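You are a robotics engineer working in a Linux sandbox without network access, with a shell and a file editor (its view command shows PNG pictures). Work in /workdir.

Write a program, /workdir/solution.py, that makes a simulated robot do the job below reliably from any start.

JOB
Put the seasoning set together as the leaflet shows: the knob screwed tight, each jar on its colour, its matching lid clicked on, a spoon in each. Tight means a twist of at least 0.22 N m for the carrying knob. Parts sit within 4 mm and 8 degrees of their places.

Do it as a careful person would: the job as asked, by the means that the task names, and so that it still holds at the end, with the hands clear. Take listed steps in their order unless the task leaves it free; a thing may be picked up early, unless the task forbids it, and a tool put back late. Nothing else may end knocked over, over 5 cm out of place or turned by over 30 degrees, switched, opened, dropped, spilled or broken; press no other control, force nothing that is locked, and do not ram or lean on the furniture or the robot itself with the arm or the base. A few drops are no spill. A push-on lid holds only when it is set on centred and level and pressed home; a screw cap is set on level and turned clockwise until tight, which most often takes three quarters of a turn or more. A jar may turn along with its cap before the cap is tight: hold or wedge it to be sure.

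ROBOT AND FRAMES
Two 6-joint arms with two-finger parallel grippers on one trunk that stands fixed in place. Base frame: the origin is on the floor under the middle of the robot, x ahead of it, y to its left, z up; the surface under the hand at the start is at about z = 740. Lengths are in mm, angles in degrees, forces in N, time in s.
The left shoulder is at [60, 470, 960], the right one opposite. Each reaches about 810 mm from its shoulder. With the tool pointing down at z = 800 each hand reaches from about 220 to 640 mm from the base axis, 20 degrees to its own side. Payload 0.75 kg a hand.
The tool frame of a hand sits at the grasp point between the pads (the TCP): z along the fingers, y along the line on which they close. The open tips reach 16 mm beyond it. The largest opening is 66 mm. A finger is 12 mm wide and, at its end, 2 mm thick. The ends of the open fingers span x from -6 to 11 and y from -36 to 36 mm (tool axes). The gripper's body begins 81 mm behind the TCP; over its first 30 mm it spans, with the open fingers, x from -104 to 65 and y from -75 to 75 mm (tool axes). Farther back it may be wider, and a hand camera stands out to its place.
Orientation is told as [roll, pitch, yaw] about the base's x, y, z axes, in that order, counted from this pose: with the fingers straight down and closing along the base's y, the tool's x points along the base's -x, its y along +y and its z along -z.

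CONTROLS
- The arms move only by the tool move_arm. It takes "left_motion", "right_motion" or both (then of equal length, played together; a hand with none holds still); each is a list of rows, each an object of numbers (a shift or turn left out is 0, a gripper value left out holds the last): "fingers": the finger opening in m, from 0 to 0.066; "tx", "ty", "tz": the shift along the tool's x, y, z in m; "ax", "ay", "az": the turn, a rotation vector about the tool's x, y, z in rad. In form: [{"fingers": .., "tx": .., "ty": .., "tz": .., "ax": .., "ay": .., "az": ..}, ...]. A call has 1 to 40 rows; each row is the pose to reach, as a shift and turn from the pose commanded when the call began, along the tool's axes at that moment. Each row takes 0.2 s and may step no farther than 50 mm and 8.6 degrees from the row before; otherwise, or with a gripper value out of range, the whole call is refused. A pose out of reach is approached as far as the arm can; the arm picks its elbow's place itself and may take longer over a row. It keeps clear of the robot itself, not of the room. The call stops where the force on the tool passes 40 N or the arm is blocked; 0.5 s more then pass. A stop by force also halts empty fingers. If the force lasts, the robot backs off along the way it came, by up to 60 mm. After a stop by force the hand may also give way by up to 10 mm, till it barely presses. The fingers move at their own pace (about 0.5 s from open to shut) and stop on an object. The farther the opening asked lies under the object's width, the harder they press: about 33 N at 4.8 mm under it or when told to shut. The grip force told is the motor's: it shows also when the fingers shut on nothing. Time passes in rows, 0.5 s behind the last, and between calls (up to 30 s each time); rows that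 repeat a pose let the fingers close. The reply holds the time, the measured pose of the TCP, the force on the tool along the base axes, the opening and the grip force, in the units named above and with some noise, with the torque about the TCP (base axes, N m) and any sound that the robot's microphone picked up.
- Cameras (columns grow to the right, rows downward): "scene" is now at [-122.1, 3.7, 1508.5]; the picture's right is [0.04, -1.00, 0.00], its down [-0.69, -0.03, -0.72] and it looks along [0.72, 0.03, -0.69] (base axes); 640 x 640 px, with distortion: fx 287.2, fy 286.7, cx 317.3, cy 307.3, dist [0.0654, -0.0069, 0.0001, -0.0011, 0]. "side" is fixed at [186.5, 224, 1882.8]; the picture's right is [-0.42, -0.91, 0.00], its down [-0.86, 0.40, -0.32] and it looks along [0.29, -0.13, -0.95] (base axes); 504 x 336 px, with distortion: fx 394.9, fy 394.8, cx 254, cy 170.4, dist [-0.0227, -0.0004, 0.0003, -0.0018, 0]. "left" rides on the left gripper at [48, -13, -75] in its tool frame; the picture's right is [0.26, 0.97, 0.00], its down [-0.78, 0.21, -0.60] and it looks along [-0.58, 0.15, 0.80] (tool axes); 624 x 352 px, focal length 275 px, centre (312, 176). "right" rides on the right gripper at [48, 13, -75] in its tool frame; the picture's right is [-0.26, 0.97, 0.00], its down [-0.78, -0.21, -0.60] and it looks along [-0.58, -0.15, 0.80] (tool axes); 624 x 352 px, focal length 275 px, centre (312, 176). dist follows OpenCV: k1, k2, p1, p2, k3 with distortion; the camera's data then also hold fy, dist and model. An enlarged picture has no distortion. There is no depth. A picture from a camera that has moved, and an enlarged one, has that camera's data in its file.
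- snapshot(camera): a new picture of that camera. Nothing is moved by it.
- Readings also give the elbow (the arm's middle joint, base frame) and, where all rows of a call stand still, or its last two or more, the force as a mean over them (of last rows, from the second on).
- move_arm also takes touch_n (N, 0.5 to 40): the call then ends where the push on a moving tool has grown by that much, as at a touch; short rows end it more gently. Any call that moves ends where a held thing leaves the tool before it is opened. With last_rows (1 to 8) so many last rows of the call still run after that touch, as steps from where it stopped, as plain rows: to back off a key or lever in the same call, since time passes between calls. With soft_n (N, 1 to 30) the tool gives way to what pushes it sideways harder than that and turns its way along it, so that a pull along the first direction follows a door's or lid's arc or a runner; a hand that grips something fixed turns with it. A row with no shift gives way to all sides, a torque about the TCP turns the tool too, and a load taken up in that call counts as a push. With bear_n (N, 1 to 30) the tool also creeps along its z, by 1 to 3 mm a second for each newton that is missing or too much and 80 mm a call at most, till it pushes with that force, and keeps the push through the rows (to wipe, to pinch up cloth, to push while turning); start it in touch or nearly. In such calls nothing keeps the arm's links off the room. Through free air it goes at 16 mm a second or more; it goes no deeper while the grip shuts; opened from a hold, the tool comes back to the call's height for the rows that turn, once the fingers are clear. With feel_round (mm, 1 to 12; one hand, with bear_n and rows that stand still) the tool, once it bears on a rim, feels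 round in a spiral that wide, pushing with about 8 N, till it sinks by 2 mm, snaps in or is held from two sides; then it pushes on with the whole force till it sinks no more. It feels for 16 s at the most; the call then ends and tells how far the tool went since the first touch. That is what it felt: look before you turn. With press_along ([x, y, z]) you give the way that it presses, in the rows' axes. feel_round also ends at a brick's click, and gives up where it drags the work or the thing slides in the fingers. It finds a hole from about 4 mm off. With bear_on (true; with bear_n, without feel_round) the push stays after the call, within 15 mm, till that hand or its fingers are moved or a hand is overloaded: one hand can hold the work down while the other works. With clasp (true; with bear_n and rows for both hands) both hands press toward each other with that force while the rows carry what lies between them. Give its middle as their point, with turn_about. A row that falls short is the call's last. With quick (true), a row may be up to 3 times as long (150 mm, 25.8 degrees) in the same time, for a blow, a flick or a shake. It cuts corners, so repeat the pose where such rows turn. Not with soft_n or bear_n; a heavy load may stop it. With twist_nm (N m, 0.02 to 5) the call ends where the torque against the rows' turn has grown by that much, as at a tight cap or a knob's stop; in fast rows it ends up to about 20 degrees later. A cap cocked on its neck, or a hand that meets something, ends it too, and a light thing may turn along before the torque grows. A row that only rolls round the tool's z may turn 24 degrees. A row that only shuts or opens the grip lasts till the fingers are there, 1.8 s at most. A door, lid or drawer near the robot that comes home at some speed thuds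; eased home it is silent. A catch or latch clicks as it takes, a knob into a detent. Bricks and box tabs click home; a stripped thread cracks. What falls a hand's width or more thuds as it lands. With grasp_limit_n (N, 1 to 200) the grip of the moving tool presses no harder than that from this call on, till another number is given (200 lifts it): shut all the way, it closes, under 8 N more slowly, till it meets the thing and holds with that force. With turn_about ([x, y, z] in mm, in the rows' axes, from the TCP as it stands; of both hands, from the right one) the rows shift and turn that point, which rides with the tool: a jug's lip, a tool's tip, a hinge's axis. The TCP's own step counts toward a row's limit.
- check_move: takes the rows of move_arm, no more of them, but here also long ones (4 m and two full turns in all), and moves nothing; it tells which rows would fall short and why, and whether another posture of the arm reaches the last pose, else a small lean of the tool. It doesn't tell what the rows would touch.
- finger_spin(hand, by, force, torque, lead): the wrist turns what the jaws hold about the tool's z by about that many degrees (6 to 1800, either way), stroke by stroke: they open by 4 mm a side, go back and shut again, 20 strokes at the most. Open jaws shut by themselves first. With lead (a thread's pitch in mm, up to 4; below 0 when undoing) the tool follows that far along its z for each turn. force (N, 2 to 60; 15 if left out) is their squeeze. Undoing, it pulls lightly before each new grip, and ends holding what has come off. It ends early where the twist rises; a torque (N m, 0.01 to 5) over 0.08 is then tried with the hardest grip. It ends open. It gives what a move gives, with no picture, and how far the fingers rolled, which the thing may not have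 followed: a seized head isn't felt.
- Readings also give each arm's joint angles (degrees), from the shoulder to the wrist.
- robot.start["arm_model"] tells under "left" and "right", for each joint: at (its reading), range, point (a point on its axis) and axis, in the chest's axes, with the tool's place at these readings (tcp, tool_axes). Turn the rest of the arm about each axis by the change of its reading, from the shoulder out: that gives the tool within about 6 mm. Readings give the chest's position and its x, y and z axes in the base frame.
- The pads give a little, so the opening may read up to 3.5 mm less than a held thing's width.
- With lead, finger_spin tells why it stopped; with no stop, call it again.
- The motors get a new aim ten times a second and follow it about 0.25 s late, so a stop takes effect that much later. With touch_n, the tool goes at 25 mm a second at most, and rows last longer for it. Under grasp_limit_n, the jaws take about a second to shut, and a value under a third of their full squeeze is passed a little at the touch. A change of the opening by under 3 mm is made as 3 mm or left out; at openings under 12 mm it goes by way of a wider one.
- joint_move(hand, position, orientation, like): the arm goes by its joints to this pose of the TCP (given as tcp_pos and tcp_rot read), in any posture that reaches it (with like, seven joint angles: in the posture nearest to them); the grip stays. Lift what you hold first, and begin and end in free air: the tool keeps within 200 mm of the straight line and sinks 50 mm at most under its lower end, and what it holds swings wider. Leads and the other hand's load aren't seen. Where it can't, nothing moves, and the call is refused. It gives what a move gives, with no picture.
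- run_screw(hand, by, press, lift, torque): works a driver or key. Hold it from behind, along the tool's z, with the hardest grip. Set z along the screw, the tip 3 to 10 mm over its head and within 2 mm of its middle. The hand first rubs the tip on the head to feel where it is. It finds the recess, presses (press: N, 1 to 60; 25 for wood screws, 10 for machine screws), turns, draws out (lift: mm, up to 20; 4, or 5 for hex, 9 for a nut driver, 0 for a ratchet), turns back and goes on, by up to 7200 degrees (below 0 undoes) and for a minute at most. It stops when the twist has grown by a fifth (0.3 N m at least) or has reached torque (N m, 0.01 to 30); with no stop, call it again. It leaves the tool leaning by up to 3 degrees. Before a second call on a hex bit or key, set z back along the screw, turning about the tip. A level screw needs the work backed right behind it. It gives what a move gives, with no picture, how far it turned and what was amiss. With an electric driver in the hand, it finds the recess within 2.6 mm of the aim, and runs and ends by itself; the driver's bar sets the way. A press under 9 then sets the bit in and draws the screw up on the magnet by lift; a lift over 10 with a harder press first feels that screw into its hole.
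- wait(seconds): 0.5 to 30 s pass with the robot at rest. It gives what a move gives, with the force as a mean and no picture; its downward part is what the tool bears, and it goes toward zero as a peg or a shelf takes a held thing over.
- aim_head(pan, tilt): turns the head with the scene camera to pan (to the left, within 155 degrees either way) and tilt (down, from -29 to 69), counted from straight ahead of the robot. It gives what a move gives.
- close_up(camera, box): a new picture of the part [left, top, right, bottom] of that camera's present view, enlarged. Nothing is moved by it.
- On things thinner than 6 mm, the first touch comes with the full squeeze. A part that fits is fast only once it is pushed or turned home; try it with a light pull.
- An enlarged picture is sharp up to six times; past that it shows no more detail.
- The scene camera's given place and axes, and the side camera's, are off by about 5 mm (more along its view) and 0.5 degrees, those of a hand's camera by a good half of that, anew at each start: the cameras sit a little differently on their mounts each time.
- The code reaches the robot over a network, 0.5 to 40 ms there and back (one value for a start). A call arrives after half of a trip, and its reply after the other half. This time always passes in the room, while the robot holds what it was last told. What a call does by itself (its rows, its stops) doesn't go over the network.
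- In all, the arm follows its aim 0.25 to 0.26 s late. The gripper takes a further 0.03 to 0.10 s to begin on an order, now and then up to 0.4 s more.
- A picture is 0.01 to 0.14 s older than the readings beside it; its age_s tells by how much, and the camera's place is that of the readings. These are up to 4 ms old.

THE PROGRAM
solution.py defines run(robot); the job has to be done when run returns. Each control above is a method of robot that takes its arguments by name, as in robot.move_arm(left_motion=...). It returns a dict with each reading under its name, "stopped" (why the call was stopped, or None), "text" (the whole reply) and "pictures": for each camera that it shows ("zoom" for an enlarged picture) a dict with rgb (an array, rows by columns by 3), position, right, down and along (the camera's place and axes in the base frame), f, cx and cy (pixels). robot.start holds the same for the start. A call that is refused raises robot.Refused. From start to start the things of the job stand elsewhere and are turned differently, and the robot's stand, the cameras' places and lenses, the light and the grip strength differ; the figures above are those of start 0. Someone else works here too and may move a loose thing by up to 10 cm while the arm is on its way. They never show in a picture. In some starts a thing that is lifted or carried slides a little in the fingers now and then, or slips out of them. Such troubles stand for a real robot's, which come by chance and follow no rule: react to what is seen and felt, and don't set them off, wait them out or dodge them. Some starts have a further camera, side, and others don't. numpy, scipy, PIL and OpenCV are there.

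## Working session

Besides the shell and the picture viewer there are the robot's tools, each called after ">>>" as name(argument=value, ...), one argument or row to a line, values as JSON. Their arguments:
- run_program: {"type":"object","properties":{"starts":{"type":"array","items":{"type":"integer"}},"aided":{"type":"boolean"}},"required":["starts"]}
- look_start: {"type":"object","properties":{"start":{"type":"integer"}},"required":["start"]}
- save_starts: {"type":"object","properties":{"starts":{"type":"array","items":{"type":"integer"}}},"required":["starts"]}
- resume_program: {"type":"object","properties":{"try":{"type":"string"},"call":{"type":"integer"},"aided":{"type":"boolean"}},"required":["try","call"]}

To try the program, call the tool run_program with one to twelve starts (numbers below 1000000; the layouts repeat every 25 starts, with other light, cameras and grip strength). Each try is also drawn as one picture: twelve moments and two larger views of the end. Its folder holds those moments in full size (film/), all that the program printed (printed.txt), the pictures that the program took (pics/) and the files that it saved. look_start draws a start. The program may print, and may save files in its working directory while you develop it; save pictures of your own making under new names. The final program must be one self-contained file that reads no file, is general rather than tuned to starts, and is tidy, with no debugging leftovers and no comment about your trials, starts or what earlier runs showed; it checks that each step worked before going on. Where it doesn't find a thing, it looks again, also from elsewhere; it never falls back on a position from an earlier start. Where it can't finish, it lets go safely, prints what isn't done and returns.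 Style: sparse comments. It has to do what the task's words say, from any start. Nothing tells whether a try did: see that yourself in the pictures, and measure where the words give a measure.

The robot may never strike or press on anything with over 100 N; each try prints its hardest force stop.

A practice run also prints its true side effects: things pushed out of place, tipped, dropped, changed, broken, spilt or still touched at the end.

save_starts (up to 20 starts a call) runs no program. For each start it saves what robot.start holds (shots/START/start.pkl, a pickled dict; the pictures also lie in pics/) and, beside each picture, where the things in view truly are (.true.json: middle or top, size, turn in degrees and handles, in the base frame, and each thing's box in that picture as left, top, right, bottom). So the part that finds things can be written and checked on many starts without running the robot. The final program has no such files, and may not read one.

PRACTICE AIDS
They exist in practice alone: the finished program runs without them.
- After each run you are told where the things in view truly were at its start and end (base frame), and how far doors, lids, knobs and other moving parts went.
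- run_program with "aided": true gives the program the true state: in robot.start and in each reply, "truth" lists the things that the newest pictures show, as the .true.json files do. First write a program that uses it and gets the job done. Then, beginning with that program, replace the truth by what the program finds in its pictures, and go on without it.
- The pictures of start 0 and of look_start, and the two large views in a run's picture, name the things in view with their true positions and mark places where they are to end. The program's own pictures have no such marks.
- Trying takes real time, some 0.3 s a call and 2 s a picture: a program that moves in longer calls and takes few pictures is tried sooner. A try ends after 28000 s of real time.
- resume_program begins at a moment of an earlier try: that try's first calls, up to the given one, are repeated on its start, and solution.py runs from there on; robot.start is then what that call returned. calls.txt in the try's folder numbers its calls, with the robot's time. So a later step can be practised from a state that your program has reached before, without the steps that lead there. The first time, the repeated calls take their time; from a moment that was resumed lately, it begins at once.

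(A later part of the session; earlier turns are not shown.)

```bash
cd /workdir && sed -n 1,520p solution.py
```

```text
"""Assembles the seasoning set with two arms, guided by the head and hand cameras."""
import collections
import contextlib
import functools
import itertools

import cv2
import numpy as np
from scipy.optimize import least_squares
from scipy.spatial import ConvexHull, cKDTree
from scipy.spatial.transform import Rotation

TABLE = 740.0
UP = np.array([0.0, 0.0, 1.0])
DEG = np.pi / 180


# ---------------------------------------------------------------- geometry (mm, degrees)

def rot(axis, angle):
    i, j = (axis + 1) % 3, (axis + 2) % 3
    R = np.zeros(np.shape(angle) + (3, 3))
    R[..., axis, axis] = 1
    R[..., i, i] = R[..., j, j] = np.cos(angle * DEG)
    R[..., j, i] = np.sin(angle * DEG)
    R[..., i, j] = -R[..., j, i]
    return R


def pose(p=(0, 0, 0), R=np.eye(3)):
    T = np.zeros(np.broadcast_shapes(np.shape(p)[:-1], R.shape[:-2]) + (4, 4))
    T[..., :3, :3], T[..., :3, 3], T[..., 3, 3] = R, p, 1
    return T


def flat(x, y, yaw=0.0, z=TABLE):
    return pose((x, y, z), rot(2, np.asarray(yaw)))


def inv(T):
    return pose(-T[:3, :3].T @ T[:3, 3], T[:3, :3].T)


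def apply(T, points):
    points = np.asarray(points, float)
    return points @ T[..., :3, :3].swapaxes(-1, -2) + (T[..., None, :3, 3] if points.ndim > 1 else T[..., :3, 3])


def shifted(T, by):
    return pose(T[..., :3, 3] + by, T[..., :3, :3])


def backed(T, by):
    return T @ pose((0, 0, -by))


def from_twist(d):
    return pose(d[:3], Rotation.from_rotvec(d[3:]).as_matrix())


def to_twist(T):
    return np.r_[T[:3, 3], Rotation.from_matrix(T[:3, :3]).as_rotvec()]


def adjoint(T):
    """Carries twists from the frame T into the frame that T is given in."""
    R = T[:3, :3]
    return np.block([[R, np.cross(T[:3, 3], R, axisb=0).T], [0 * R, R]])


def norm(v):
    return np.linalg.norm(v, axis=-1)


def unit(v):
    v = np.asarray(v, float)
    return v / np.maximum(norm(v), 1e-9)[..., None]


def wrap(angle, period=360):
    return (angle + period / 2) % period - period / 2


def heading(v):
    return np.arctan2(v[..., 1], v[..., 0]) / DEG


def angle_between(a, b):
    return np.arccos(np.clip(unit(a) @ unit(b), -1, 1)) / DEG


def align(a, b):
    """The smallest rotation that takes direction a to direction b."""
    return Rotation.from_rotvec(unit(np.cross(a, b)) * angle_between(a, b) * DEG).as_matrix()


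class Frame:
    """A pose relative to a parent frame (or to the room), optionally with a shape."""

    def __init__(self, T, parent=None, shape=None):
        self.T, self.parent, self.shape = T, parent, shape

    @property
    def world(self):
        return self.T if self.parent is None else self.parent.world @ self.T

    @property
    def pos(self):
        return self.world[:3, 3]

    @property
    def axis(self):
        return self.world[:3, 2]

    def chain(self):
        return [self] + ([] if self.parent is None else self.parent.chain())

    def attach(self, parent):
        T = self.world
        self.T, self.parent = T if parent is None else inv(parent.world) @ T, parent


class Shape:
    """Turned solids, boxes and bores: edges to fit, and a distance for sight lines and clearance."""

    def __init__(self, opaque=None):
        self.rings, self.lines, self.cones, self.boxes, self.bores = [], [], [], [], []
        self.hulls, self.outlined, self.opaque = [], [], opaque or self
        self.lo, self.hi = np.full(3, np.inf), np.full(3, -np.inf)

    def _grow(self, lo, hi):
        self.lo, self.hi = np.minimum(self.lo, lo), np.maximum(self.hi, hi)
        self.middle, self.radius = (self.lo + self.hi) / 2, norm(self.hi - self.lo) / 2
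        return self

    def turned(self, profile, rings=None, outline=True):
        for (r0, z0), (r1, z1) in zip(profile, profile[1:]):
            if z1 > z0:
                self.cones.append((r0, z0, r1, z1))
                self.outlined += [(r0, z0, r1, z1)] * outline
                r = max(r0, r1)
                self._grow((-r, -r, z0), (r, r, z1))
        self.rings += [(0, 0, z, r) for r, z in (profile if rings is None else rings)]
        return self

    def box(self, lo, hi, edges=True):
        self.boxes.append((np.array(lo, float), np.array(hi, float)))
        corners = list(itertools.product(*zip(lo, hi)))
        self.lines += [(a, b) for a, b in itertools.combinations(corners, 2)
                       if edges and np.count_nonzero(np.subtract(a, b)) == 1]
        return self._grow(lo, hi)

    def hull(self, corners):
        self.hulls.append(np.unique(ConvexHull(corners).equations.round(6), axis=0))
        return self._grow(np.min(corners, 0), np.max(corners, 0))

    def bore(self, r, z0, z1, rings, at=(0, 0)):
        self.bores.append((*at, r, z0, z1))
        self.rings += [(*at, z, r) for z in rings]
        return self

    def distance(self, P):
        r, z = np.hypot(P[..., 0], P[..., 1]), P[..., 2]
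        d = np.full(r.shape, 1e3)
        for r0, z0, r1, z1 in self.cones:
            side, end = r - np.interp(z, (z0, z1), (r0, r1)), np.maximum(z0 - z, z - z1)
            d = np.minimum(d, np.where((side > 0) & (end > 0), np.hypot(side, end), np.maximum(side, end)))
        for lo, hi in self.boxes:
            out = np.maximum(lo - P, P - hi)
            d = np.minimum(d, norm(np.maximum(out, 0)) + np.minimum(out.max(-1), 0))
        for planes in self.hulls:
            d = np.minimum(d, (P @ planes[:, :3].T + planes[:, 3]).max(-1))
        for x, y, radius, z0, z1 in self.bores:
            d = np.maximum(d, np.minimum(radius - np.hypot(P[..., 0] - x, P[..., 1] - y), np.minimum(z - z0, z1 - z)))
        return d

    @functools.cache
    def cloud(self, step=2.0):
        """Points on the surface, about that far apart."""
        axes = [np.linspace(a, b, int((b - a) / 2) + 2) for a, b in zip(self.lo, self.hi)]
        grid = np.stack(np.meshgrid(*axes), -1).reshape(-1, 3)
        points = grid[np.abs(self.distance(grid) + 0.6) < 1.1]
        points = points[np.argsort(-norm(points - self.middle))]
        return points[np.unique(((points - self.middle) // step), axis=0, return_index=True)[1]]

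    @functools.cache
    def core_and_halo(self, count=60):
        """Scattered points inside the shape, and as many a little way outside it."""
        points = np.random.default_rng(0).uniform(self.lo - 10, self.hi + 10, (40000, 3))
        d = self.distance(points)
        beside = self.distance(points * (1, 1, 0) + self.middle * UP) > 4
        return points[d < 0][:count], points[(d > 4) & (d < 10) & beside][:count]

    def edges(self, eye, step):
        """Points and tangents on the creases, and on the outline as seen from the eye."""
        points, tangents = [], []
        for x, y, z, r in self.rings:
            a = np.linspace(0, 2 * np.pi, int(np.clip(2 * np.pi * r / step, 12, 90)), endpoint=False)
            points.append(np.c_[x + r * np.cos(a), y + r * np.sin(a), z + 0 * a])
            tangents.append(np.c_[-np.sin(a), np.cos(a), 0 * a])
        lines = list(self.lines)
        for r0, z0, r1, z1 in self.outlined:
            c = (r0 + (r1 - r0) * (eye[2] - z0) / (z1 - z0)) / max(np.hypot(eye[0], eye[1]), 1e-6)
            for side in (-1, 1) if abs(c) < 1 else ():
                a = np.arctan2(eye[1], eye[0]) + side * np.arccos(c)
                lines.append([(r * np.cos(a), r * np.sin(a), z) for r, z in ((r0, z0), (r1, z1))])
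        for a, b in np.array(lines, float).reshape(-1, 2, 3):
            n = int(np.clip(round(norm(b - a) / step), 0, 60))
            points.append(a + np.outer((np.arange(n) + 0.5) / max(n, 1), b - a))
            tangents.append(np.tile(unit(b - a), (n, 1)))
        return np.vstack(points), np.vstack(tangents)


# ---------------------------------------------------------------- the gripper and the parts

def finger_shape(side):
    sections = ((16, -2, 8, 1.5), (-46, -25, 27, 22), (-57, -30, 30, 26), (-81, -20, 20, 26))
    shape = Shape().hull([(x, side * y, z) for z, x0, x1, t in sections for x in (x0, x1) for y in (0, t)])
    a, b, c = (-1.87, 0, 16), (8.03, 0, 16), (8.03, side * 1.52, 16)
    shape.lines += [(a, b), (b, c), (a, (-14.03, side * 3.22, -20)), (c, (15.47, side * 16.7, -20))]
    return shape


def plate(bottom, top, hole_radius, hole_floor):
    shape = Shape().box((-83, -83, bottom), (83, 83, top))
    for seat in SEATS:
        shape.bore(hole_radius, hole_floor or -5, 40, (top, hole_floor), seat)
    return shape


def spacer(length):
    shape = Shape().turned([(9, 0), (9, length)]).bore(4.6, -5, length + 5, (length - 1.3,))
    shape.rings += [(0, 0, length, 6.0)]
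    return shape


def rack():
    shape = Shape().box((-110, -30, 0), (110, 30, 62))
    shape.rings += [(x, 0, 62, 9.1) for x in (-84, -28, 28, 84)]
    return shape


def pads(shape, places, half, bottom, top):
    for x, y in places:
        shape.box((x - half, y - half, bottom), (x + half, y + half, top), edges=False)
    return shape


FINGERS = {side: finger_shape(side) for side in (-1, 1)}
PALM = (Shape().box((-25, -75, -106), (22, 75, -81)).box((-30, -40, -200), (30, 40, -106))
        .box((-120, -24, -140), (-30, 24, -97)).box((20, -25, -104), (67, 25, -76)))
SEATS = [(43, 43), (-43, 43), (-43, -43), (43, -43)]
COLOURS = ('red', 'yellow', 'green', 'blue')
PLATE_TOP, SEAT_FLOOR, POST_TOP = 17.5, 12.7, 150.0
BAND = [(25.9, 33.7), (25.9, 52.7)]
SCOOP = [(1.5, 0), (4.5, 2.5), (6, 7), (5.8, 11), (4, 15.5), (2.1, 18), (2.1, 47.3)]
STOPPER = [(6.5, 47.3), (8.7, 49.3), (8.7, 55), (12.5, 55), (12.5, 58), (8.8, 58), (8.8, 75.7), (6, 78)]
SHAPES = {
    'stand': plate(3, PLATE_TOP, 26.85, SEAT_FLOOR)
    .turned([(4, PLATE_TOP), (4, POST_TOP - 1), (3, POST_TOP)], rings=[(4, PLATE_TOP), (3, POST_TOP)]),
    'short spacer': spacer(22),
    'guard': plate(0, 6, 27.5, 0).turned([(11, 6), (11, 28)]).bore(4.65, -5, 40, (28,)),
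    'long spacer': spacer(70),
    'knob': Shape().turned([(9.4, 0), (9.4, 12.4), (17, 16.85), (17, 27.85), (13.2, 32)]),
    'jar': Shape(Shape().turned(BAND).bore(25, 0, 70, ())).turned(BAND)
    .turned([(25.5, 0), (25.5, 58), (22.7, 62), (22.7, 70)], rings=[(25.5, 0), (22.7, 70)], outline=False),
    'lid': Shape().turned([(26, 0), (26, 12.25), (24.25, 14)]).bore(9.3, -5, 20, (13.4,)).bore(23.2, -5, 9.3, (0, 9.3)),
    'spoon': Shape().turned(SCOOP + STOPPER, rings=[(6.5, 47.3), (12.5, 55), (12.5, 58), (6, 78)]),
    'rack': rack(),
    'peg board': pads(Shape().box((-70, -25, 0), (70, 25, 8)), [(x, 0) for x in (-45, -10, 10, 45)], 3.5, 8, 24),
}
# The colours that each kind shows, and where. Jars and lids show their own.
LOOKS = {'stand': {'wood': plate(12, PLATE_TOP, 26.85, 0), 'painted': pads(Shape(), SEATS, 17, 11, 14)},
         'spoon': {'black': Shape().turned(STOPPER), 'white': Shape().turned(SCOOP)},
         'short spacer': {'white': Shape().turned([(8.5, 18), (8.5, 22)]).bore(4.6, 0, 30, ()),
                          'black': Shape().turned([(3.5, 20), (3.5, 22)])},
         'long spacer': {'black': spacer(70)}}
SEAT_PATCHES = pads(Shape(), SEATS, 25, 11, 18)
FALLEN_LOOKS = {'short spacer': {'white': Shape().turned([(7, 0), (7, 22)])}}
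# The ways in which a kind may rest other than upright: its tilt, the height of its middle, the step between turns.
FALLEN = {'short spacer': [(90, 9, 20)], 'long spacer': [(90, 9, 11)], 'spoon': [(101, 15.4, 10)],
          'jar': [(90, 25.8, 15), (180, 35, 360)], 'lid': [(180, 7, 360), (90, 26, 17)],
          'knob': [(90, 17, 24), (64, 15.1, 24), (180, 16, 360)]}
HANGING_SPOON = 46.5
PERIODS = {'stand': 90, 'guard': 90, 'rack': 180, 'peg board': 180}
# Where each part is gripped: height on its axis, how far the fingertips reach past that, its width, the opening to spare.
GRIPS = {'stand': (105, 14, 8, 24), 'short spacer': (15, 8, 18, 24), 'guard': (20, 9, 22, 24),
         'long spacer': (60, 10, 18, 24), 'knob': (22, 11, 34, 24), 'jar': (55, 8, 51.5, 24), 'lid': (8, 5, 52, 24),
         'spoon': (70, 7, 17.6, 24), 'stem': (31, 5, 4.2, 13), 'cornered stem': (31, 4, 4.2, 7),
         'short spacer foot': (4, 5, 18, 24), 'long spacer foot': (14, 5, 18, 24), 'knob foot': (4, 6, 18.8, 24),
         'jar foot': (16, 9, 51.5, 24), 'lid foot': (6, 5, 52, 24)}
WEIGHTS = {'stand': 0.45, 'guard': 0.07, 'jar': 0.06, 'jar foot': 0.06}


class Thing(Frame):
    def __init__(self, kind, T=None, colour=None):
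        super().__init__(pose() if T is None else T, None, SHAPES[kind])
        self.kind, self.colour, self.name = kind, colour, f'{colour} {kind}' if colour else kind
        self.doubtful, self.lost_at, self.not_at, self.place = False, None, [], None

    @property
    def looks(self):
        usual = LOOKS.get(self.kind, {self.colour or 'wood': self.shape.opaque})
        return usual if self.upright else FALLEN_LOOKS.get(self.kind, usual)

    @property
    def middle(self):
        return apply(self.world, self.shape.middle)

    @property
    def upright(self):
        return self.axis[2] > 0.95

    @property
    def grounded(self):
        """Its pose without the few millimetres by which it seems to miss the table."""
        gap = apply(self.world, self.shape.cloud())[:, 2].min() - TABLE
        return shifted(self.world, -gap * UP * (gap < 4))

    def peered_into(self, eyes):
        """Whether a jar is seen along its axis from there, when its many rings are easily mistaken for each other."""
        return (self.kind == 'jar') * ramp(angle_between(eyes - self.middle, self.axis), 22, 12)

    def odds(self):
        """How believable its place is, given where it was lost and where a close look did not bear it out."""
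        far = 0 if self.lost_at is None else norm((self.middle - self.lost_at)[:2])
        return np.interp(far, (150, 400), (1, 0.8)) * np.prod([w for p, w in self.not_at if norm(self.middle - p) < 25])

    def stances(self):
        """For each way of resting, its poses with the middle over the origin of a level surface."""
        upright = HANGING_SPOON if self.kind == 'spoon' else self.shape.middle[2]
        ways = [(0, upright, 5 if self.kind in PERIODS else 360)] + FALLEN.get(self.kind, [])
        return [pose(height * UP, rot(2, np.arange(0, PERIODS.get(self.kind, 360), step)) @ rot(1, tilt))
                @ pose(-self.shape.middle) for tilt, height, step in ways]

    def unturned(self, basis):
        """The same freedom, without the turn that cannot be seen on a round part."""
        return basis if self.kind in PERIODS else basis * np.array([1, 1, 1, 1, 1, 0])[:, None]

    def resting(self, shift=8.0):
        """How it may differ from where it is thought to rest."""
        loose = 4 if not self.upright else 10 if self.kind == 'spoon' else 1
        basis = freedom((shift, shift, 0.6 * loose), (0.3 * loose, 0.3 * loose, 0.8 * shift))
        return self.unturned(adjoint(inv(self.world) @ pose(self.middle)) @ basis)


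# ---------------------------------------------------------------- pictures and model fitting

# Hue against the table, its half width, and the least strength.
HUES = {'red': (-2, 18, 0.2), 'yellow': (84, 14, 0.33), 'green': (142, 16, 0.17), 'blue': (-124, 18, 0.24),
        'wood': (57, 13, 0.1)}


def ramp(x, zero, one):
    return np.clip((x - zero) / (one - zero), 0, 1)


def blur(image, sigma):
    return cv2.GaussianBlur(image.astype(np.float32), (0, 0), sigma)


def sample(image, uv):
    count = np.size(uv) // 2
    rows = np.resize(np.asarray(uv, np.float32), (count // 1024 + 1, 1024, 2))
    out = cv2.remap(image, rows, None, cv2.INTER_LINEAR, borderMode=cv2.BORDER_CONSTANT)
    return out.reshape((-1,) + image.shape[2:])[:count].reshape(np.shape(uv)[:-1] + image.shape[2:])


def camera_pose(picture):
    axes = np.array([picture[k] for k in ('right', 'down', 'along')], float).T
    return pose(picture['position'], Rotation.from_matrix(axes).as_matrix())


def crop(uv, size, zoom):
    """The box, shaped like the picture and inside it, that holds these pixels."""
    size = np.array(size)
    lo, hi = np.clip(uv.min(0), 0, size), np.clip(uv.max(0), 0, size)
    span = np.round(size * np.clip(((hi - lo) / size).max(), 1 / zoom, 1))
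    corner = np.clip((lo + hi - span) // 2, 0, size - span)
    return [int(v) for v in np.r_[corner, corner + span]]


def mosaic(tiles, f=1200.0):
    """Joins enlarged parts of one camera's view into one picture."""
    corners = np.array([[(np.array(c) - (t['cx'], t['cy'])) * f / t['f'] for c in ((0, 0), t['rgb'].shape[1::-1])]
                        for t in tiles])
    lo = corners[:, 0].min(0)
    width, height = (corners[:, 1].max(0) - lo).astype(int)
    rgb = np.zeros((height, width, 3), np.uint8)
    for tile, corner in zip(tiles, corners[:, 0]):
        scale = f / tile['f']
        cv2.warpAffine(np.asarray(tile['rgb']), np.c_[np.eye(2) * scale, corner - lo + (scale - 1) / 2],
                       (width, height), rgb, cv2.INTER_LINEAR, cv2.BORDER_TRANSPARENT)
    return {'rgb': rgb, 'f': f, 'cx': -lo[0], 'cy': -lo[1]}


class View:
    """A picture, its camera's frame, and the gripper frames that may stand in the way."""

    def __init__(self, picture, camera, blockers=()):
        self.picture, self.rgb, self.camera, self.blockers = picture, np.asarray(picture['rgb']), camera, list(blockers)
        self.f, self.centre = float(picture['f']), np.array([picture['cx'], picture['cy']], float) - 0.5
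        self.size = np.array(self.rgb.shape[1::-1])

    def project(self, points):
        P = apply(inv(self.camera.world), points)
        return P[..., :2] / np.maximum(P[..., 2:], 1.0) * self.f + self.centre

    def inside(self, uv, margin=3):
        return np.all((uv >= margin) & (uv <= self.size - 1 - margin), axis=-1)

    def on_level(self, uv, z):
        T = self.camera.world
        xy = (np.asarray(uv, float) - self.centre) / self.f
        ray = xy @ T[:3, :2].T + T[:3, 2]
        return T[:3, 3] + ray * ((z - T[2, 3]) / np.minimum(ray[..., 2:], -1e-3))

    def scale(self, point):
        return self.f / norm(point - self.camera.pos)

    def tensor(self):
        """Colour structure tensor of the picture's relative contrast."""
        image = blur(self.rgb, 0.9)
        level = blur(image.mean(2), 3.0) + 35
        gx, gy = (cv2.Scharr(image, -1, 1 - k, k) / (32 * level[..., None]) for k in (0, 1))
        return np.dstack([(gx * gx).sum(2), (gx * gy).sum(2), (gy * gy).sum(2)])

    def colours(self):
        """How surely each pixel shows each colour, judged against the table near it."""
        logs = np.log(blur(self.rgb, 0.8) + 6)
        tone = np.dstack([logs[..., 0] - logs[..., 1], logs[..., 1] - logs[..., 2], logs.mean(2)])
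        size = tuple(self.size)
        small = cv2.resize(tone, (160, 160 * size[1] // size[0]), interpolation=cv2.INTER_NEAREST)
        grid = np.stack(np.meshgrid(*map(np.arange, small.shape[1::-1])), -1) * size[0] / 160
        points = self.on_level(grid, TABLE)
        clear = self.visible(points.reshape(-1, 3), ()).reshape(grid.shape[:2])
        likely = clear & np.all(np.abs(points[..., :2] - (500, 30)) < (300, 570), -1)
        tones = np.vstack([small[likely], tone[size[1] // 4, size[0] // 2]]) / (1, 1, 8)
        table = tones[::7][np.argmax(cKDTree(tones).query_ball_point(tones[::7], 0.04, return_length=True))] * (1, 1, 8)
        for spread, reach in ((0.06, 8), (0.045, 4), (0.04, 3)):
            weight = (np.exp(-0.5 * norm((small - table) / (spread, spread, 0.3)) ** 2) * likely)[..., None]
            table = (blur(small * weight, reach) + 0.02 * table) / (blur(weight, reach)[..., None] + 0.02)
        a, b, light = np.moveaxis(tone - cv2.resize(table.astype(np.float32), size), -1, 0)
        hue, vivid = np.arctan2(b, a) / DEG, np.hypot(a, b)
        maps = {name: ramp(np.abs(wrap(hue - middle)), width + 8, width) * ramp(vivid, least, least + 0.15)
                for name, (middle, width, least) in HUES.items()}
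        maps['painted'] = sum(maps[name] for name in COLOURS)
        maps['wood'] = maps['wood'] * (1 - maps['yellow'])
        maps['black'] = ramp(light, -0.55, -0.9) * ramp(vivid, 0.45, 0.3)
        maps['white'] = ramp(b, -0.02, -0.06) * ramp(vivid, 0.25, 0.18) * ramp(light, -0.7, -0.45)
        maps['table'] = ramp(vivid, 0.14, 0.1)
        maps['clear'] = cv2.resize(cv2.erode(clear.astype(np.float32), np.ones((3, 3))), size) * (self.rgb.max(2) > 0)
        return {name: (image * maps['clear']).astype(np.float32) for name, image in maps.items()}

    def visible(self, points, bodies, gap=0.35, glass=True):
        """Which points are in the picture and not behind one of the bodies or a gripper."""
        eye = self.camera.pos
        seen = self.inside(self.project(points), -40) & ((points - eye) @ self.camera.axis > 20)
        length, ray = norm(eye - points), unit(eye - points)
        for body in list(bodies) + self.blockers:
            shape, back = body.shape.opaque if glass else body.shape, inv(body.world)
            start, way = apply(back, points), ray @ back[:3, :3].T
            with np.errstate(divide='ignore', invalid='ignore'):
                a, b = (shape.lo - 6 - start) / way, (shape.hi + 6 - start) / way
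            near = np.maximum(np.fmin(a, b).max(1), 0.5)
            far = np.minimum(np.fmax(a, b).min(1), length - 25)
            i = np.flatnonzero(seen & (far > near))
            if len(i):
                steps = near[i, None] + (far - near)[i, None] * np.linspace(0, 1, 36) ** 1.5
                depth = shape.distance(start[i, None] + way[i, None] * steps[..., None]).min(1)
                seen[i] = depth > (1.0 if body in self.blockers else -gap)
        return seen


def across(tensor, normal):
    """Squared contrast across edges with this normal, less what runs the wrong way."""
    nx, ny = normal[..., 0], normal[..., 1]
    a = tensor[..., 0] * nx * nx + 2 * tensor[..., 1] * nx * ny + tensor[..., 2] * ny * ny
    return np.maximum(3 * a - 2 * (tensor[..., 0] + tensor[..., 2]), 0)


def trust(contrast2):
    return contrast2 / (contrast2 + 0.028 ** 2)


class Outline:
    """The edges of one body that one view should show."""

    def __init__(self, view, body, others=(), spacing=4.0):
        self.view, self.body = view, body
        T = body.world
        step = spacing / view.scale(apply(T, body.shape.middle))
        points, tangents = body.shape.edges(apply(inv(T), view.camera.pos), max(step, 0.7))
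        seen = view.visible(apply(T, points), {body, *others} - set(view.blockers))
        self.points, self.tangents = points[seen], tangents[seen]
        self.place()

    def place(self):
        T = self.body.world
        self.xyz = apply(T, self.points)
        self.uv = self.view.project(self.xyz)
        along = unit(self.view.project(apply(T, self.points + 0.1 * self.tangents)) - self.uv)
        self.normal = along[:, ::-1] * (1, -1)

    def find_edges(self, reach, keep=4):
        """For each point, the offsets and strengths of the best edges along its normal."""
        offsets = np.arange(-np.ceil(reach) - 1, np.ceil(reach) + 1.1, 0.5)
        uv = self.uv[:, None] + self.normal[:, None] * offsets[:, None]
        c = across(sample(self.view.tensor, uv), self.normal[:, None]) * self.view.inside(uv, 1)
        g = np.sqrt(c)
        left, mid, right = g[:, :-4], g[:, 2:-2], g[:, 4:]
        peak = (mid >= g[:, 1:-3]) & (mid > g[:, 3:-1]) & (left > 0) & (right > 0)
        strength = np.where(peak, trust(c[:, 2:-2]), 0)
        fine = np.clip((right - left) / np.maximum(2 * (2 * mid - left - right), 1e-9), -0.5, 0.5)
        best = np.argsort(-strength, 1)[:, :keep]
        return np.take_along_axis(offsets[2:-2] + fine, best, 1), np.take_along_axis(strength, best, 1)

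    def support(self, within=1.3):
```

```bash
cd /workdir && sed -n 520,1020p solution.py
```

```text
    def support(self, within=1.3):
        """The share of the outline that lies on an edge in the picture."""
        self.place()
        shown = self.view.inside(self.uv)
        if shown.sum() < 6:
            return 0.0
        offset, strength = self.find_edges(3)
        return float((np.minimum(2 * strength, 1) * (np.abs(offset) < within)).max(1)[shown].mean())

    def slope(self, frame):
        """Pixels that each point moves along its normal per twist of the frame."""
        sign = (frame in self.body.chain()) - (frame in self.view.camera.chain())
        C, T = self.view.camera.world, frame.world
        P = apply(inv(C), self.xyz)
        pull = np.c_[self.normal, -(self.normal * P[:, :2]).sum(1) / P[:, 2]] * (self.view.f / P[:, 2:])
        pull = pull @ C[:3, :3].T @ T[:3, :3]
        return sign * np.c_[pull, np.cross(apply(inv(T), self.xyz), pull)]


def support(outlines):
    counts = [o.view.inside(o.uv).sum() for o in outlines]
    return np.average([o.support() for o in outlines], weights=counts) if sum(counts) else 0.0


def best_shift(outlines, radius):
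    """The shift in the picture, within the radius, that lays these outlines best on its edges."""
    view = outlines[0].view
    uv, normal = np.vstack([o.uv for o in outlines]), np.vstack([o.normal for o in outlines])
    cell = max(1.0, radius / 24)
    n = int(np.ceil(radius / cell))
    sector = np.round(np.arctan2(normal[:, 1], normal[:, 0]) / (np.pi / 8)).astype(int) % 8
    grid = np.stack(np.meshgrid(np.arange(-n, n + 1), np.arange(-n, n + 1)), -1).reshape(-1, 2) * cell
    score = np.zeros(len(grid))
    lo = np.clip(uv.min(0) - 1.4 * radius - 12, 0, view.size - 2).astype(int)
    hi = np.clip(uv.max(0) + 1.4 * radius + 12, lo + 2, view.size).astype(int)
    tensor = view.tensor[lo[1]:hi[1], lo[0]:hi[0]]
    for k in np.unique(sector):
        edge = trust(across(tensor, np.array([np.cos(k * np.pi / 8), np.sin(k * np.pi / 8)], np.float32)))
        edge = blur(edge, 0.8 * cell + 0.4) - 0.7 * blur(edge, 3 * cell + 3)
        score += sample(edge, uv[sector == k, None] - lo + grid).sum(0)
    score *= 1 - 0.3 * (norm(grid) / radius) ** 2
    return grid[np.argmax(np.where(norm(grid) <= radius, score, 0))]


def freedom(shift, turn):
    """Twists of one standard deviation along and about a frame's own axes."""
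    return np.diag(np.r_[np.broadcast_to(shift, 3), np.broadcast_to(turn, 3) * DEG])


def fit(groups, free, others=()):
    """Moves the free frames until the bodies' edges lie on those in the pictures.

    groups: (view, bodies, search radius in mm); free: frame -> its likely twists as columns.
    Returns the outlines and each frame's remaining covariance.
    """
    frames = list(free)
    start = {f: f.T.copy() for f in frames}
    ends = np.cumsum([0] + [free[f].shape[1] for f in frames])
    spans = {f: slice(a, b) for f, a, b in zip(frames, ends, ends[1:])}
    u, hessian = np.zeros(ends[-1]), np.eye(ends[-1])
    others = {*others, *(b for _, bodies, _ in groups for b in bodies)}

    def trace():
        sets = [[Outline(view, b, others) for b in bodies] for view, bodies, _ in groups]
        return [[o for o in outlines if len(o.points)] for outlines in sets]

    def slopes(outline):
        return np.hstack([outline.slope(f) @ free[f] for f in frames])

    def solve(J, target, weight):
        H = J.T @ (J * weight[:, None]) + np.eye(len(u))
        return np.linalg.solve(H, J.T @ (weight * target) - u), H

    def advance(step):
        u[:] += step
        for f in frames:
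            f.T = start[f] @ from_twist(free[f] @ u[spans[f]])

    rough = []
    for (view, bodies, radius), outlines in zip(groups, trace()):
        if radius and outlines:
            shift = best_shift(outlines, max(3.0, radius * view.scale(outlines[0].xyz.mean(0))))
            rough += [(slopes(o), o.normal @ shift) for o in outlines]
    if rough:
        J, target = np.vstack([r[0] for r in rough]), np.concatenate([r[1] for r in rough])
        advance(solve(J, target, np.full(len(J), 0.003))[0])
    outlines = []
    for retrace, widths in ((1, (7, 5, 4)), (0, (4, 3, 2.2)), (1, (2.2, 1.6, 1.2)), (0, (1.2, 1.0, 1.0))):
        if retrace:
            outlines = sum(trace(), [])
        if not outlines:
            break
        for o in outlines:
            o.place()
        J = np.vstack([slopes(o) for o in outlines])
        offset, strength = (np.vstack(a) for a in zip(*[o.find_edges(2.5 * widths[0]) for o in outlines]))
        step = np.zeros(len(u))
        for width in np.repeat(widths, 3):
            w = strength * np.exp(-0.5 * ((offset - (J @ step)[:, None]) / width) ** 2)
            total = w.sum(1) + 1e-9
            step, hessian = solve(J, (w * offset).sum(1) / total, total / (total + 0.3) / (2 * width ** 2))
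        advance(step)
    spread = np.linalg.inv(hessian)
    return outlines, {f: free[f] @ spread[spans[f], spans[f]] @ free[f].T for f in frames}


# ---------------------------------------------------------------- finding things

AREA = np.array([[170.0, -590.0], [790.0, 610.0]])
FOUND, SURE = 0.44, 0.6


def shown(views, colour, points, others=(), alike=()):
    """The share of the points that show the colour, of those not behind the others nor before what is alike."""
    found = seen = 0
    for view in views:
        uv, sight = view.project(points), 1
        if others:
            sight = view.visible(points, others, -1.0) & view.visible(view.on_level(uv, TABLE), alike, -1.5)
        found = found + (sample(view.colours[colour], uv) * sight).sum(-1)
        seen = seen + (sample(view.colours['clear'], uv) * sight).sum(-1)
    return found / (seen + 0.15 * points.shape[-2])


def likeness(views, thing, T, others=()):
    """How much more the thing's colours show on it than round it, were it at T."""
    total = 0
    for colour, shape in thing.looks.items():
        core, halo = (apply(T, points) for points in shape.core_and_halo())
        alike = [o for o in others if colour in o.looks]
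        alike += [Frame(o.world, None, SEAT_PATCHES) for o in others if colour in COLOURS and o.kind == 'stand']
        total = total + shown(views, colour, core, others, alike) - 0.7 * shown(views, colour, halo, others, alike)
    return total / len(thing.looks)


def overlap(thing, others):
    """How deep the thing reaches into any of the others; below zero where it touches none."""
    points = apply(thing.world, thing.shape.cloud(max(thing.shape.radius / 8, 2.0)))
    return -min([30.0] + [o.shape.distance(apply(inv(o.world), points)).min() for o in others
                         if norm(o.middle - thing.middle) < o.shape.radius + thing.shape.radius])


def refine(views, thing, others, shift=8.0, turn=None):
    """Fits a thing to the views, resting unless a turn is given; tells how well its edges and colours then agree."""
    views = [v for v in views if sample(v.colours['clear'], v.project(apply(thing.world, thing.shape.cloud(15.0)))).any()]
    free = {v.camera.parent: freedom(2.5, 0.1) for v in views[1:]}
    free[thing] = thing.unturned(adjoint(pose(thing.shape.middle)) @ freedom(shift, turn)) if turn else thing.resting(shift)
    outlines, _ = fit([(v, [thing], shift) for v in views], free, others)
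    faint = 0.75 if thing.kind == 'jar' else 1
    return float(np.sqrt(support(outlines) * max(likeness(views, thing, thing.world, others), 0) / faint))


def candidates(views, thing, stances, spots, step, others):
    """The few poses of the thing, in these stances on these spots, that its colours speak for most."""
    thing.T = stances[0]
    colour, shape = next(iter(thing.looks.items()))
    stances = shifted(stances, -apply(stances, shape.middle) * (1, 1, 0))
    probes = apply(stances[::len(stances) // 3 + 2], shape.core_and_halo()[0][:8])
    spots = spots[np.max([shown(views, colour, points + spots[:, None]) for points in probes], 0) > 0.2]
    poses = shifted(stances[:, None], spots)
    scores, poses = np.concatenate([likeness(views, thing, row) for row in poses]), poses.reshape(-1, 4, 4)
    marks = apply(poses, thing.shape.middle + np.outer((-0.3, 0.3), UP) * thing.shape.hi[2]).reshape(-1, 6)
    rough = []
    for _ in range(60):
        if scores.max(initial=0) < 0.1:
            break
        i = np.argmax(scores)
        scores[norm(marks - marks[i]) < 4 * step] = 0
        thing.T = poses[i]
        if overlap(thing, others) < 4 + step / 2:
            rough.append((likeness(views, thing, thing.T, others) * thing.odds(), thing.T))
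    rough.sort(key=lambda r: -r[0])
    return [T for score, T in rough[:5] if score > max(0.7 * rough[0][0], 0.05)]


def search(views, thing, others, surface):
    """Looks for the thing all over the table; leaves it at the best match and tells how good that is."""
    step = max(3.0, thing.shape.radius / 14)
    spots = np.stack(np.meshgrid(*(np.arange(a, b, step) for a, b in AREA.T), [TABLE]), -1).reshape(-1, 3)
    spots = spots[grown(surface, 12)[cells(spots)] > 0]
    for board in others:
        if board.kind in ('peg board', 'stand', 'guard') and thing.kind not in PERIODS:
            hi = board.shape.boxes[0][1]
            spots[np.all(np.abs(apply(inv(board.world), spots)[:, :2]) < hi[:2], 1), 2] = board.pos[2] + hi[2]
    best = 0.0, thing.T
    for way, stances in enumerate(thing.stances()):
        usual = way == 0 or thing.kind == 'spoon'
        for thing.T in candidates(views, thing, stances, spots, step, others) if usual or best[0] < SURE else ():
            score = refine(views, thing, others, 1.5 * step) * (1 if usual else 0.85) * thing.odds()
            if score > best[0] and overlap(thing, others) < 5:
                best = score, thing.T
    score, thing.T = best
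    return score


def settle(views, thing, others):
    """Finds how a thing near its supposed place stands, lies or leans; tells how good the match is."""
    stable, k = np.concatenate(thing.stances())[:, :3, :3], np.arange(201)
    steps, rim = np.array(list(itertools.product((0, -1, 1), repeat=3))), thing.shape.cloud(6.0)
    tool, last = views[1].camera.parent, views[1].camera.parent.T

    def trial(T):
        thing.T, tool.T = T, last
        for shift in (5, 2):
            score = refine(views, thing, others, shift, 2 * shift)
        inside = overlap(thing, others)
        sunk = max(TABLE - apply(thing.T, rim)[:, 2].min(), inside)
        leaning = np.abs(np.arccos(stable[:, 2, 2]) / DEG - angle_between(thing.axis, UP)).min() > 10
        score -= (0.15 if inside < -6 and thing.kind != 'spoon' else 0.06) if leaning else -0.04 * thing.upright
        return score - 0.02 * max(sunk - 4, 0) - 0.012 * np.clip(-sunk - 5, 0, 10), thing.T

    turns = np.concatenate([stable, rot(2, 137.5 * k) @ rot(1, np.arccos(1 - k / 100) / DEG)])
    poses, each = pose(thing.middle, turns) @ pose(-thing.shape.middle), np.arange(len(turns))
    results, tool.T = [trial(thing.T)], last
    for size in (16, 12, 8, 6, 4, 2, 2):
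        trials, thing.T = shifted(poses[:, None], size * steps), poses[-1]
        sunk = TABLE - apply(poses, rim)[..., 2].min(1, keepdims=True) - size * steps[:, 2]
        scores = likeness(views, thing, trials) - 0.03 * np.maximum(sunk - 2, 0) - 0.001 * np.abs(sunk)
        poses, scores = trials[each, scores.argmax(1)], scores.max(1)
    scores[0] = 1
    for k in range(70):
        if k >= 30 and max(r[0] for r in results) > SURE:
            break
        among = (each < len(stable)) == (k < 18)
        i = np.argmax(np.where(among, scores, -2))
        if scores[i] > -1:
            scores[among & (angle_between(turns[:, :, 2], turns[i, :, 2]) < 22)] = -1
            results.append(trial(poses[i]))
    score, thing.T = max(results, key=lambda r: r[0])
    if thing.axis[2] > 0.98 and thing.pos[2] < TABLE + 4 and thing.kind != 'spoon':
        thing.T = flat(*thing.middle[:2])
    return score


# ---------------------------------------------------------------- the arms

UPPER_ARM, FOREARM, HAND, ELBOW_BEND = 305.9, 300.0, 199.7, 11.31
LOWEST, HIGHEST = np.array([[-100, -98, 28, -125, 11, -168], [100, 68.5, 165, 125, 121, 168]], float)
SAG = np.array([0, 0.118, 0.086, 0.6, 0.38, 0])           # degrees per N m of the arm's own weight
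GIVE = np.array([0, 0.27, 0.25, 2.0, 1.0, 0])             # degrees per N m of a load
FRICTION = np.array([0.13, 0.65, 0.33, 0.1, 0.15, 0.18])  # degrees by which a joint trails its aim
TOOL_DOWN = np.diag([-1.0, 1.0, -1.0])
WIDE = 66.0


class Mishap(Exception):
    """A step that did not work and may be tried again."""


def eased(count):
    """Fractions of a way that start and end gently, about `count` at full pace."""
    steps = np.ones(int(np.ceil(max(count - 1, 0))) + 2)
    steps[[0, -1]] = 0.6, 0.4
    return np.cumsum(steps) / steps.sum()


def gripper_points(width):
    keel = PALM.cloud(4.0)[np.abs(PALM.cloud(4.0)[:, 1]) < 4] * (1, 0, 1)
    return np.vstack([PALM.cloud(10.0), np.unique(keel[keel[:, 2] > -125], axis=0)] + [FINGERS[s].cloud(6.0) + (0, s * width / 2, 0) for s in FINGERS])


class Arm:
    """One arm. Its joints q are the true ones: the readings plus calibrated offsets."""

    def __init__(self, robot, side):
        self.robot, self.side, self.sign = robot, side, 1 if side == 'left' else -1
        self.shoulder = np.array([60, 470 * self.sign, 960.0])
        self.offset, self.bias, self.way, self.load = np.zeros(6), np.zeros(6), np.zeros(6), 0.0
        self.tool, self.held, self.hold, self.parked, self.clicked = Frame(pose()), None, None, False, False
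        self.fingers = {s: Frame(pose(), self.tool, FINGERS[s]) for s in FINGERS}
        self.body = [Frame(pose(), self.tool, PALM), *self.fingers.values()]
        self.read(robot.start)
        self.mount = inv(self.tool.T) @ camera_pose(robot.start['pictures'][side])
        self.camera = Frame(self.mount.copy(), self.tool)
        self.resume()

    def links(self, q):
        """The tool's pose, the joints' axes, the wrist and the elbow."""
        A = rot(2, q[..., 0])
        B = A @ rot(1, q[..., 1] + q[..., 2])
        C = B @ rot(2, q[..., 3])
        R = C @ rot(1, q[..., 4]) @ rot(2, q[..., 5])
        elbow = self.shoulder + (A @ rot(1, q[..., 1] + ELBOW_BEND))[..., 2] * UPPER_ARM
        wrist = elbow + B[..., 2] * FOREARM
        axes = A[..., 2], A[..., 1], A[..., 1], B[..., 2], C[..., 1], R[..., 2]
        return pose(wrist + R[..., 2] * HAND, R), axes, wrist, elbow

    def radial(self, points):
        return norm((points - self.shoulder)[..., :2])

    def fk(self, q):
        return self.links(q)[0]

    def ik(self, T, stretch=605.5):
        R = T[..., :3, :3]
        w = T[..., :3, 3] - R[..., 2] * HAND - self.shoulder
        d = np.clip(norm(w), np.abs(w[..., 2]) + 20, stretch)
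        bend = np.arccos(np.clip((d * d - UPPER_ARM ** 2 - FOREARM ** 2) / (2 * UPPER_ARM * FOREARM), -1, 1))
        lean = np.arccos(w[..., 2] / d) - np.arctan2(FOREARM * np.sin(bend), UPPER_ARM + FOREARM * np.cos(bend))
        M = (rot(2, heading(w)) @ rot(1, (lean + bend) / DEG)).swapaxes(-1, -2) @ R
        return np.stack([heading(w), lean / DEG - ELBOW_BEND, bend / DEG + ELBOW_BEND, heading(M[..., 2]),
                         np.arccos(np.clip(M[..., 2, 2], -1, 1)) / DEG,
                         np.arctan2(M[..., 2, 1], -M[..., 2, 0]) / DEG], -1)

    def reaches(self, T):
        q, wrist = self.ik(T), apply(T, (0, 0, -HAND))
        clear_of_body = (wrist[..., 0] > 170 + 50 * ramp(wrist[..., 2], 1020, 980)) | (self.sign * wrist[..., 1] > 300)
        return np.all((q > LOWEST) & (q < HIGHEST), -1) & clear_of_body

    def droop(self, q):
        T, axes, wrist, elbow = self.links(q)
        pivots = self.shoulder, self.shoulder, elbow, wrist, wrist, wrist

        def torques(point):
            return np.array([np.cross(UP, point - pivot) @ axis for pivot, axis in zip(pivots, axes)]) * 9.81e-3

        own = 0.9 * (torques(elbow) + torques(wrist)) * (0, 1, 1, 0, 0, 0) + 0.8 * torques(apply(T, (-8, 0, -100)))
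        return SAG * own + GIVE * self.load * torques(T[:3, 3])

    def read(self, reply):
        roll, pitch, yaw = reply[self.side + '_tcp_rot']
        reading = pose(reply[self.side + '_tcp_pos'], rot(2, yaw) @ rot(1, pitch) @ rot(0, roll) @ TOOL_DOWN)
        self.q = self.ik(reading, 605.9) + self.offset
        self.tool.T = self.fk(self.q)
        self.width, self.twist = reply[self.side + '_gripper_width'], -reading[:3, 2] @ reply[self.side + '_ft_torque']
        self.clicked |= any(sound in str(reply.get('heard')) for sound in ('click', 'snap'))
        for s, finger in self.fingers.items():
            finger.T = pose((0, s * self.width / 2, 0))
        return reply

    def adjust(self, offset):
        change, self.offset = offset - self.offset, offset
        self.q, self.goal, self.wish = self.q + change, self.goal + change, self.wish + change
        self.tool.T = self.fk(self.q)

    def aim_for(self, q):
        return self.fk(q - self.offset - self.droop(q) + FRICTION * self.way + self.bias)

    def resume(self):
        """Takes up from where the arm stands, after a call that left its command unknown."""
        self.goal, self.wish, self.synced = self.q, self.q + self.bias, False
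        self.aim = self.aim_for(self.q)

    def sync(self):
        """Makes the robot's commanded pose known again by an absolute move."""
        aim = self.aim_for(self.goal)
        turn = Rotation.from_matrix(aim[:3, :3] @ TOOL_DOWN).as_euler('xyz', degrees=True)
        like = np.insert(self.goal * [-self.sign, 1, 1, -self.sign, 1, -self.sign], 2, 0)
        try:
            self.read(self.robot.joint_move(hand=self.side, position=aim[:3, 3].tolist(), orientation=turn.tolist(),
                                            like=like.tolist()))
            self.aim, self.synced = aim, True
        except self.robot.Refused:
            pass

    def send(self, aims, width=None, **options):
        """Commands these poses in one call; tells what cut it short, if anything did."""
        rows = []
        for aim in aims:
            twist = to_twist(inv(self.aim) @ aim) * [1e-3, 1e-3, 1e-3, 1, 1, 1]
            rows.append(dict(zip(('tx', 'ty', 'tz', 'ax', 'ay', 'az'), twist.tolist())))
            if width is not None:
                rows[-1]['fingers'] = float(np.clip(width, 0, WIDE)) / 1000
        reply = self.read(self.robot.move_arm(**{self.side + '_motion': rows}, **options))
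        self.aim, self.parked = aims[-1], False
        stopped = reply['stopped'] or next((key for key in reply if 'out of reach' in key), None)
        if stopped:
            self.load = max(self.load, 0)
            self.resume()
        return stopped

    def follow(self, path, width=None):
        """Runs through joint positions, aiming so as to make up for sag and friction."""
        aims = [self.aim]
        for q in path:
            change = q + self.bias - self.wish
            self.way = np.where(np.abs(change) > 0.015, np.sign(change), self.way)
            self.goal, self.wish, last = q, q + self.bias, aims[-1]
            step = to_twist(inv(last) @ self.aim_for(q))
            parts = int(max(norm(step[:3]) / 48, norm(step[3:]) / DEG / 8.3)) + 1
            aims += [last @ from_twist(step * (k + 1) / parts) for k in range(parts)]
        aims = aims[1:]
        while aims:
            count = next((k for k, aim in enumerate(aims[:40]) if norm(to_twist(inv(self.aim) @ aim)[3:]) > 2.7), 40)
            stopped = self.send(aims[:count], width)
            if stopped or norm((self.aim_for(self.q) - self.aim)[:3, 3]) > 25:
                self.resume()
                self.sync()
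                raise Mishap(f'the {self.side} arm did not get through: {stopped or "it fell short"}')
            aims = aims[count:]

    def straight(self, q, end, pace=30.0):
        """Joint positions that lead the tool from q to a pose in a straight line."""
        start = self.fk(q)
        step = to_twist(inv(start) @ end)
        count = max(norm(step[:3]) / pace, norm(step[3:]) / DEG / (pace / 5))
        path = self.ik(np.array([start @ from_twist(step * s) for s in eased(count)]), 601)
        return list(np.clip(q + wrap(path - q), LOWEST - (9, 1, 9, 40, 99, 2), HIGHEST + (9, 1, 9, 40, 0, 2)))

    def swing(self, a, b):
        """Joint positions from a to b, each joint at an even pace; a gentle one if a thing is carried."""
        poses = self.fk(np.linspace(a, b, 13))
        steps = np.array([to_twist(inv(p) @ r) for p, r in zip(poses, poses[1:])])
        count = 12 * max(norm(steps[:, :3]).max() / 42, norm(steps[:, 3:]).max() / DEG / 7.5, abs(b[2] - a[2]) / 100)
        return [a + (b - a) * s for s in eased(count * (2.4 if self.held else 1))]

    def move(self, T, pace=30.0, width=None):
        self.follow(self.straight(self.goal, T, pace), width)

    def lift(self, by, pace=15.0, aside=0):
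        self.move(shifted(self.fk(self.goal), by * UP + aside), pace)

    def roll(self, to, pace, **options):
        """Turns the last joint alone to that angle; tells why it stopped, if it did."""
        turn = to - self.goal[5]
        aims = self.aim @ flat(0, 0, turn * eased(abs(turn) / pace), 0)
        self.goal, self.wish = self.goal + np.eye(6)[5] * turn, self.wish + np.eye(6)[5] * turn
        return self.send(aims, **options)

    def press(self, force):
        """Pushes straight down by aiming beyond the goal as far as that force would bend the arm."""
        start, end, aims = self.load, -force / 9.81, []
        for self.load in start + (end - start) * eased(3 * abs(end - start)):
            aims.append(self.aim_for(self.goal))
        return self.send(aims)

    def miss(self, point=(0, 0, 10)):
        return apply(self.tool.T, point) - apply(self.fk(self.goal), point)

    def trim(self, point=(0, 0, 10), gain=0.7):
        """Lets waist, shoulder and wrist make up, in the next move, for what the point now misses."""
        joints = [0, 1, 4]
        nudged = apply(self.fk(self.goal + np.eye(6)[joints]), point) - apply(self.fk(self.goal), point)
        change = np.linalg.solve(nudged @ nudged.T + 0.3 * np.eye(3), nudged @ -np.maximum(self.miss(point), (-9, -9, -3)))
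        self.bias[joints] += np.clip(gain * change, -1.5, 1.5)

    def rest(self):
        """Stops pressing: aims at where the tool is."""
        self.goal, self.wish, self.way = self.q, self.q + self.bias, np.zeros(6)
        self.follow([self.goal])

    def grip(self, width):
        self.send([self.aim], width)
        for _ in range(3):
            before = self.width
            if abs(before - width) < 2.5:
                break
            self.send([self.aim])
            if abs(self.width - before) < 0.4:
                break

    def view(self, points=None, zoom=2.5):
        """A picture from the hand camera, enlarged round the points if any are given."""
        if points is None:
            picture = self.robot.snapshot(camera=self.side)['pictures'][self.side]
        else:
            P = apply(inv(self.camera.world), points)
            box = crop(P[:, :2] / np.maximum(P[:, 2:], 20) * 275 + (312, 176), (624, 352), zoom)
            picture = self.robot.close_up(camera=self.side, box=box)['pictures']['zoom']
        return View(picture, self.camera, [*self.fingers.values(), *self.other.body])

    def view_from(self, T, picture=None):
        """A view that stays where it is, with the tool at T; blank if no picture is given."""
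        tool = Frame(T.copy())
        picture = picture or {'rgb': np.zeros((352, 624, 3)), 'f': 275, 'cx': 312, 'cy': 176}
        return View(picture, Frame(self.camera.T, tool), [Frame(f.T, tool, f.shape) for f in self.fingers.values()])

    def still(self):
        picture = self.view().picture
        return self.view_from(self.tool.T, picture)

    def outline(self, T, width, held=True):
        """Points on the gripper, the forearm and what is held, for these tool poses."""
        parts = [gripper_points(width)]
        if held and self.held:
            parts.append(apply(self.held.T, self.held.shape.cloud(7.0)))
        _, _, wrist, elbow = self.links(self.ik(T))
        line = wrist[..., None, :] + (elbow - wrist)[..., None, :] * np.linspace(0, 1, 16)[:, None]
        forearm = [line + corner for corner in itertools.product((-25, 25), (-25, 25), (-40, 30))]
        return np.concatenate([apply(T, np.vstack(parts)), line - 40 * UP] + forearm, -2)

    def gap(self, points):
        """How near each set of points comes to this arm, up to 40 mm."""
        tree = cKDTree(self.outline(self.tool.T, self.width))
        return np.minimum(tree.query(points, distance_upper_bound=40)[0].min(-1), 40)


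# ---------------------------------------------------------------- room to move in

CELL, CORNER, CELLS = 2.0, np.array([60.0, -800.0]), (440, 800)
MARGINS, TALLEST = np.array([0, 2, 4, 8, 12, 18, 26]), 250
GRID = np.dstack([CORNER + CELL * np.indices(CELLS).transpose(1, 2, 0), np.full(CELLS, TABLE)])
TRUNK = Frame(pose(), None, Shape().box((-200, -600, 700), (140, 600, 912)))
SURROUNDINGS = (200 * ((GRID[..., 0] > 820) | (np.abs(GRID[..., 1]) > 720)) + 175 * (GRID[..., 0] < 144)).astype(np.float32)


def cells(points):
    index = ((points[..., :2] - CORNER) / CELL + 0.5).astype(int)
    return np.clip(index[..., 0], 0, CELLS[0] - 1), np.clip(index[..., 1], 0, CELLS[1] - 1)
```

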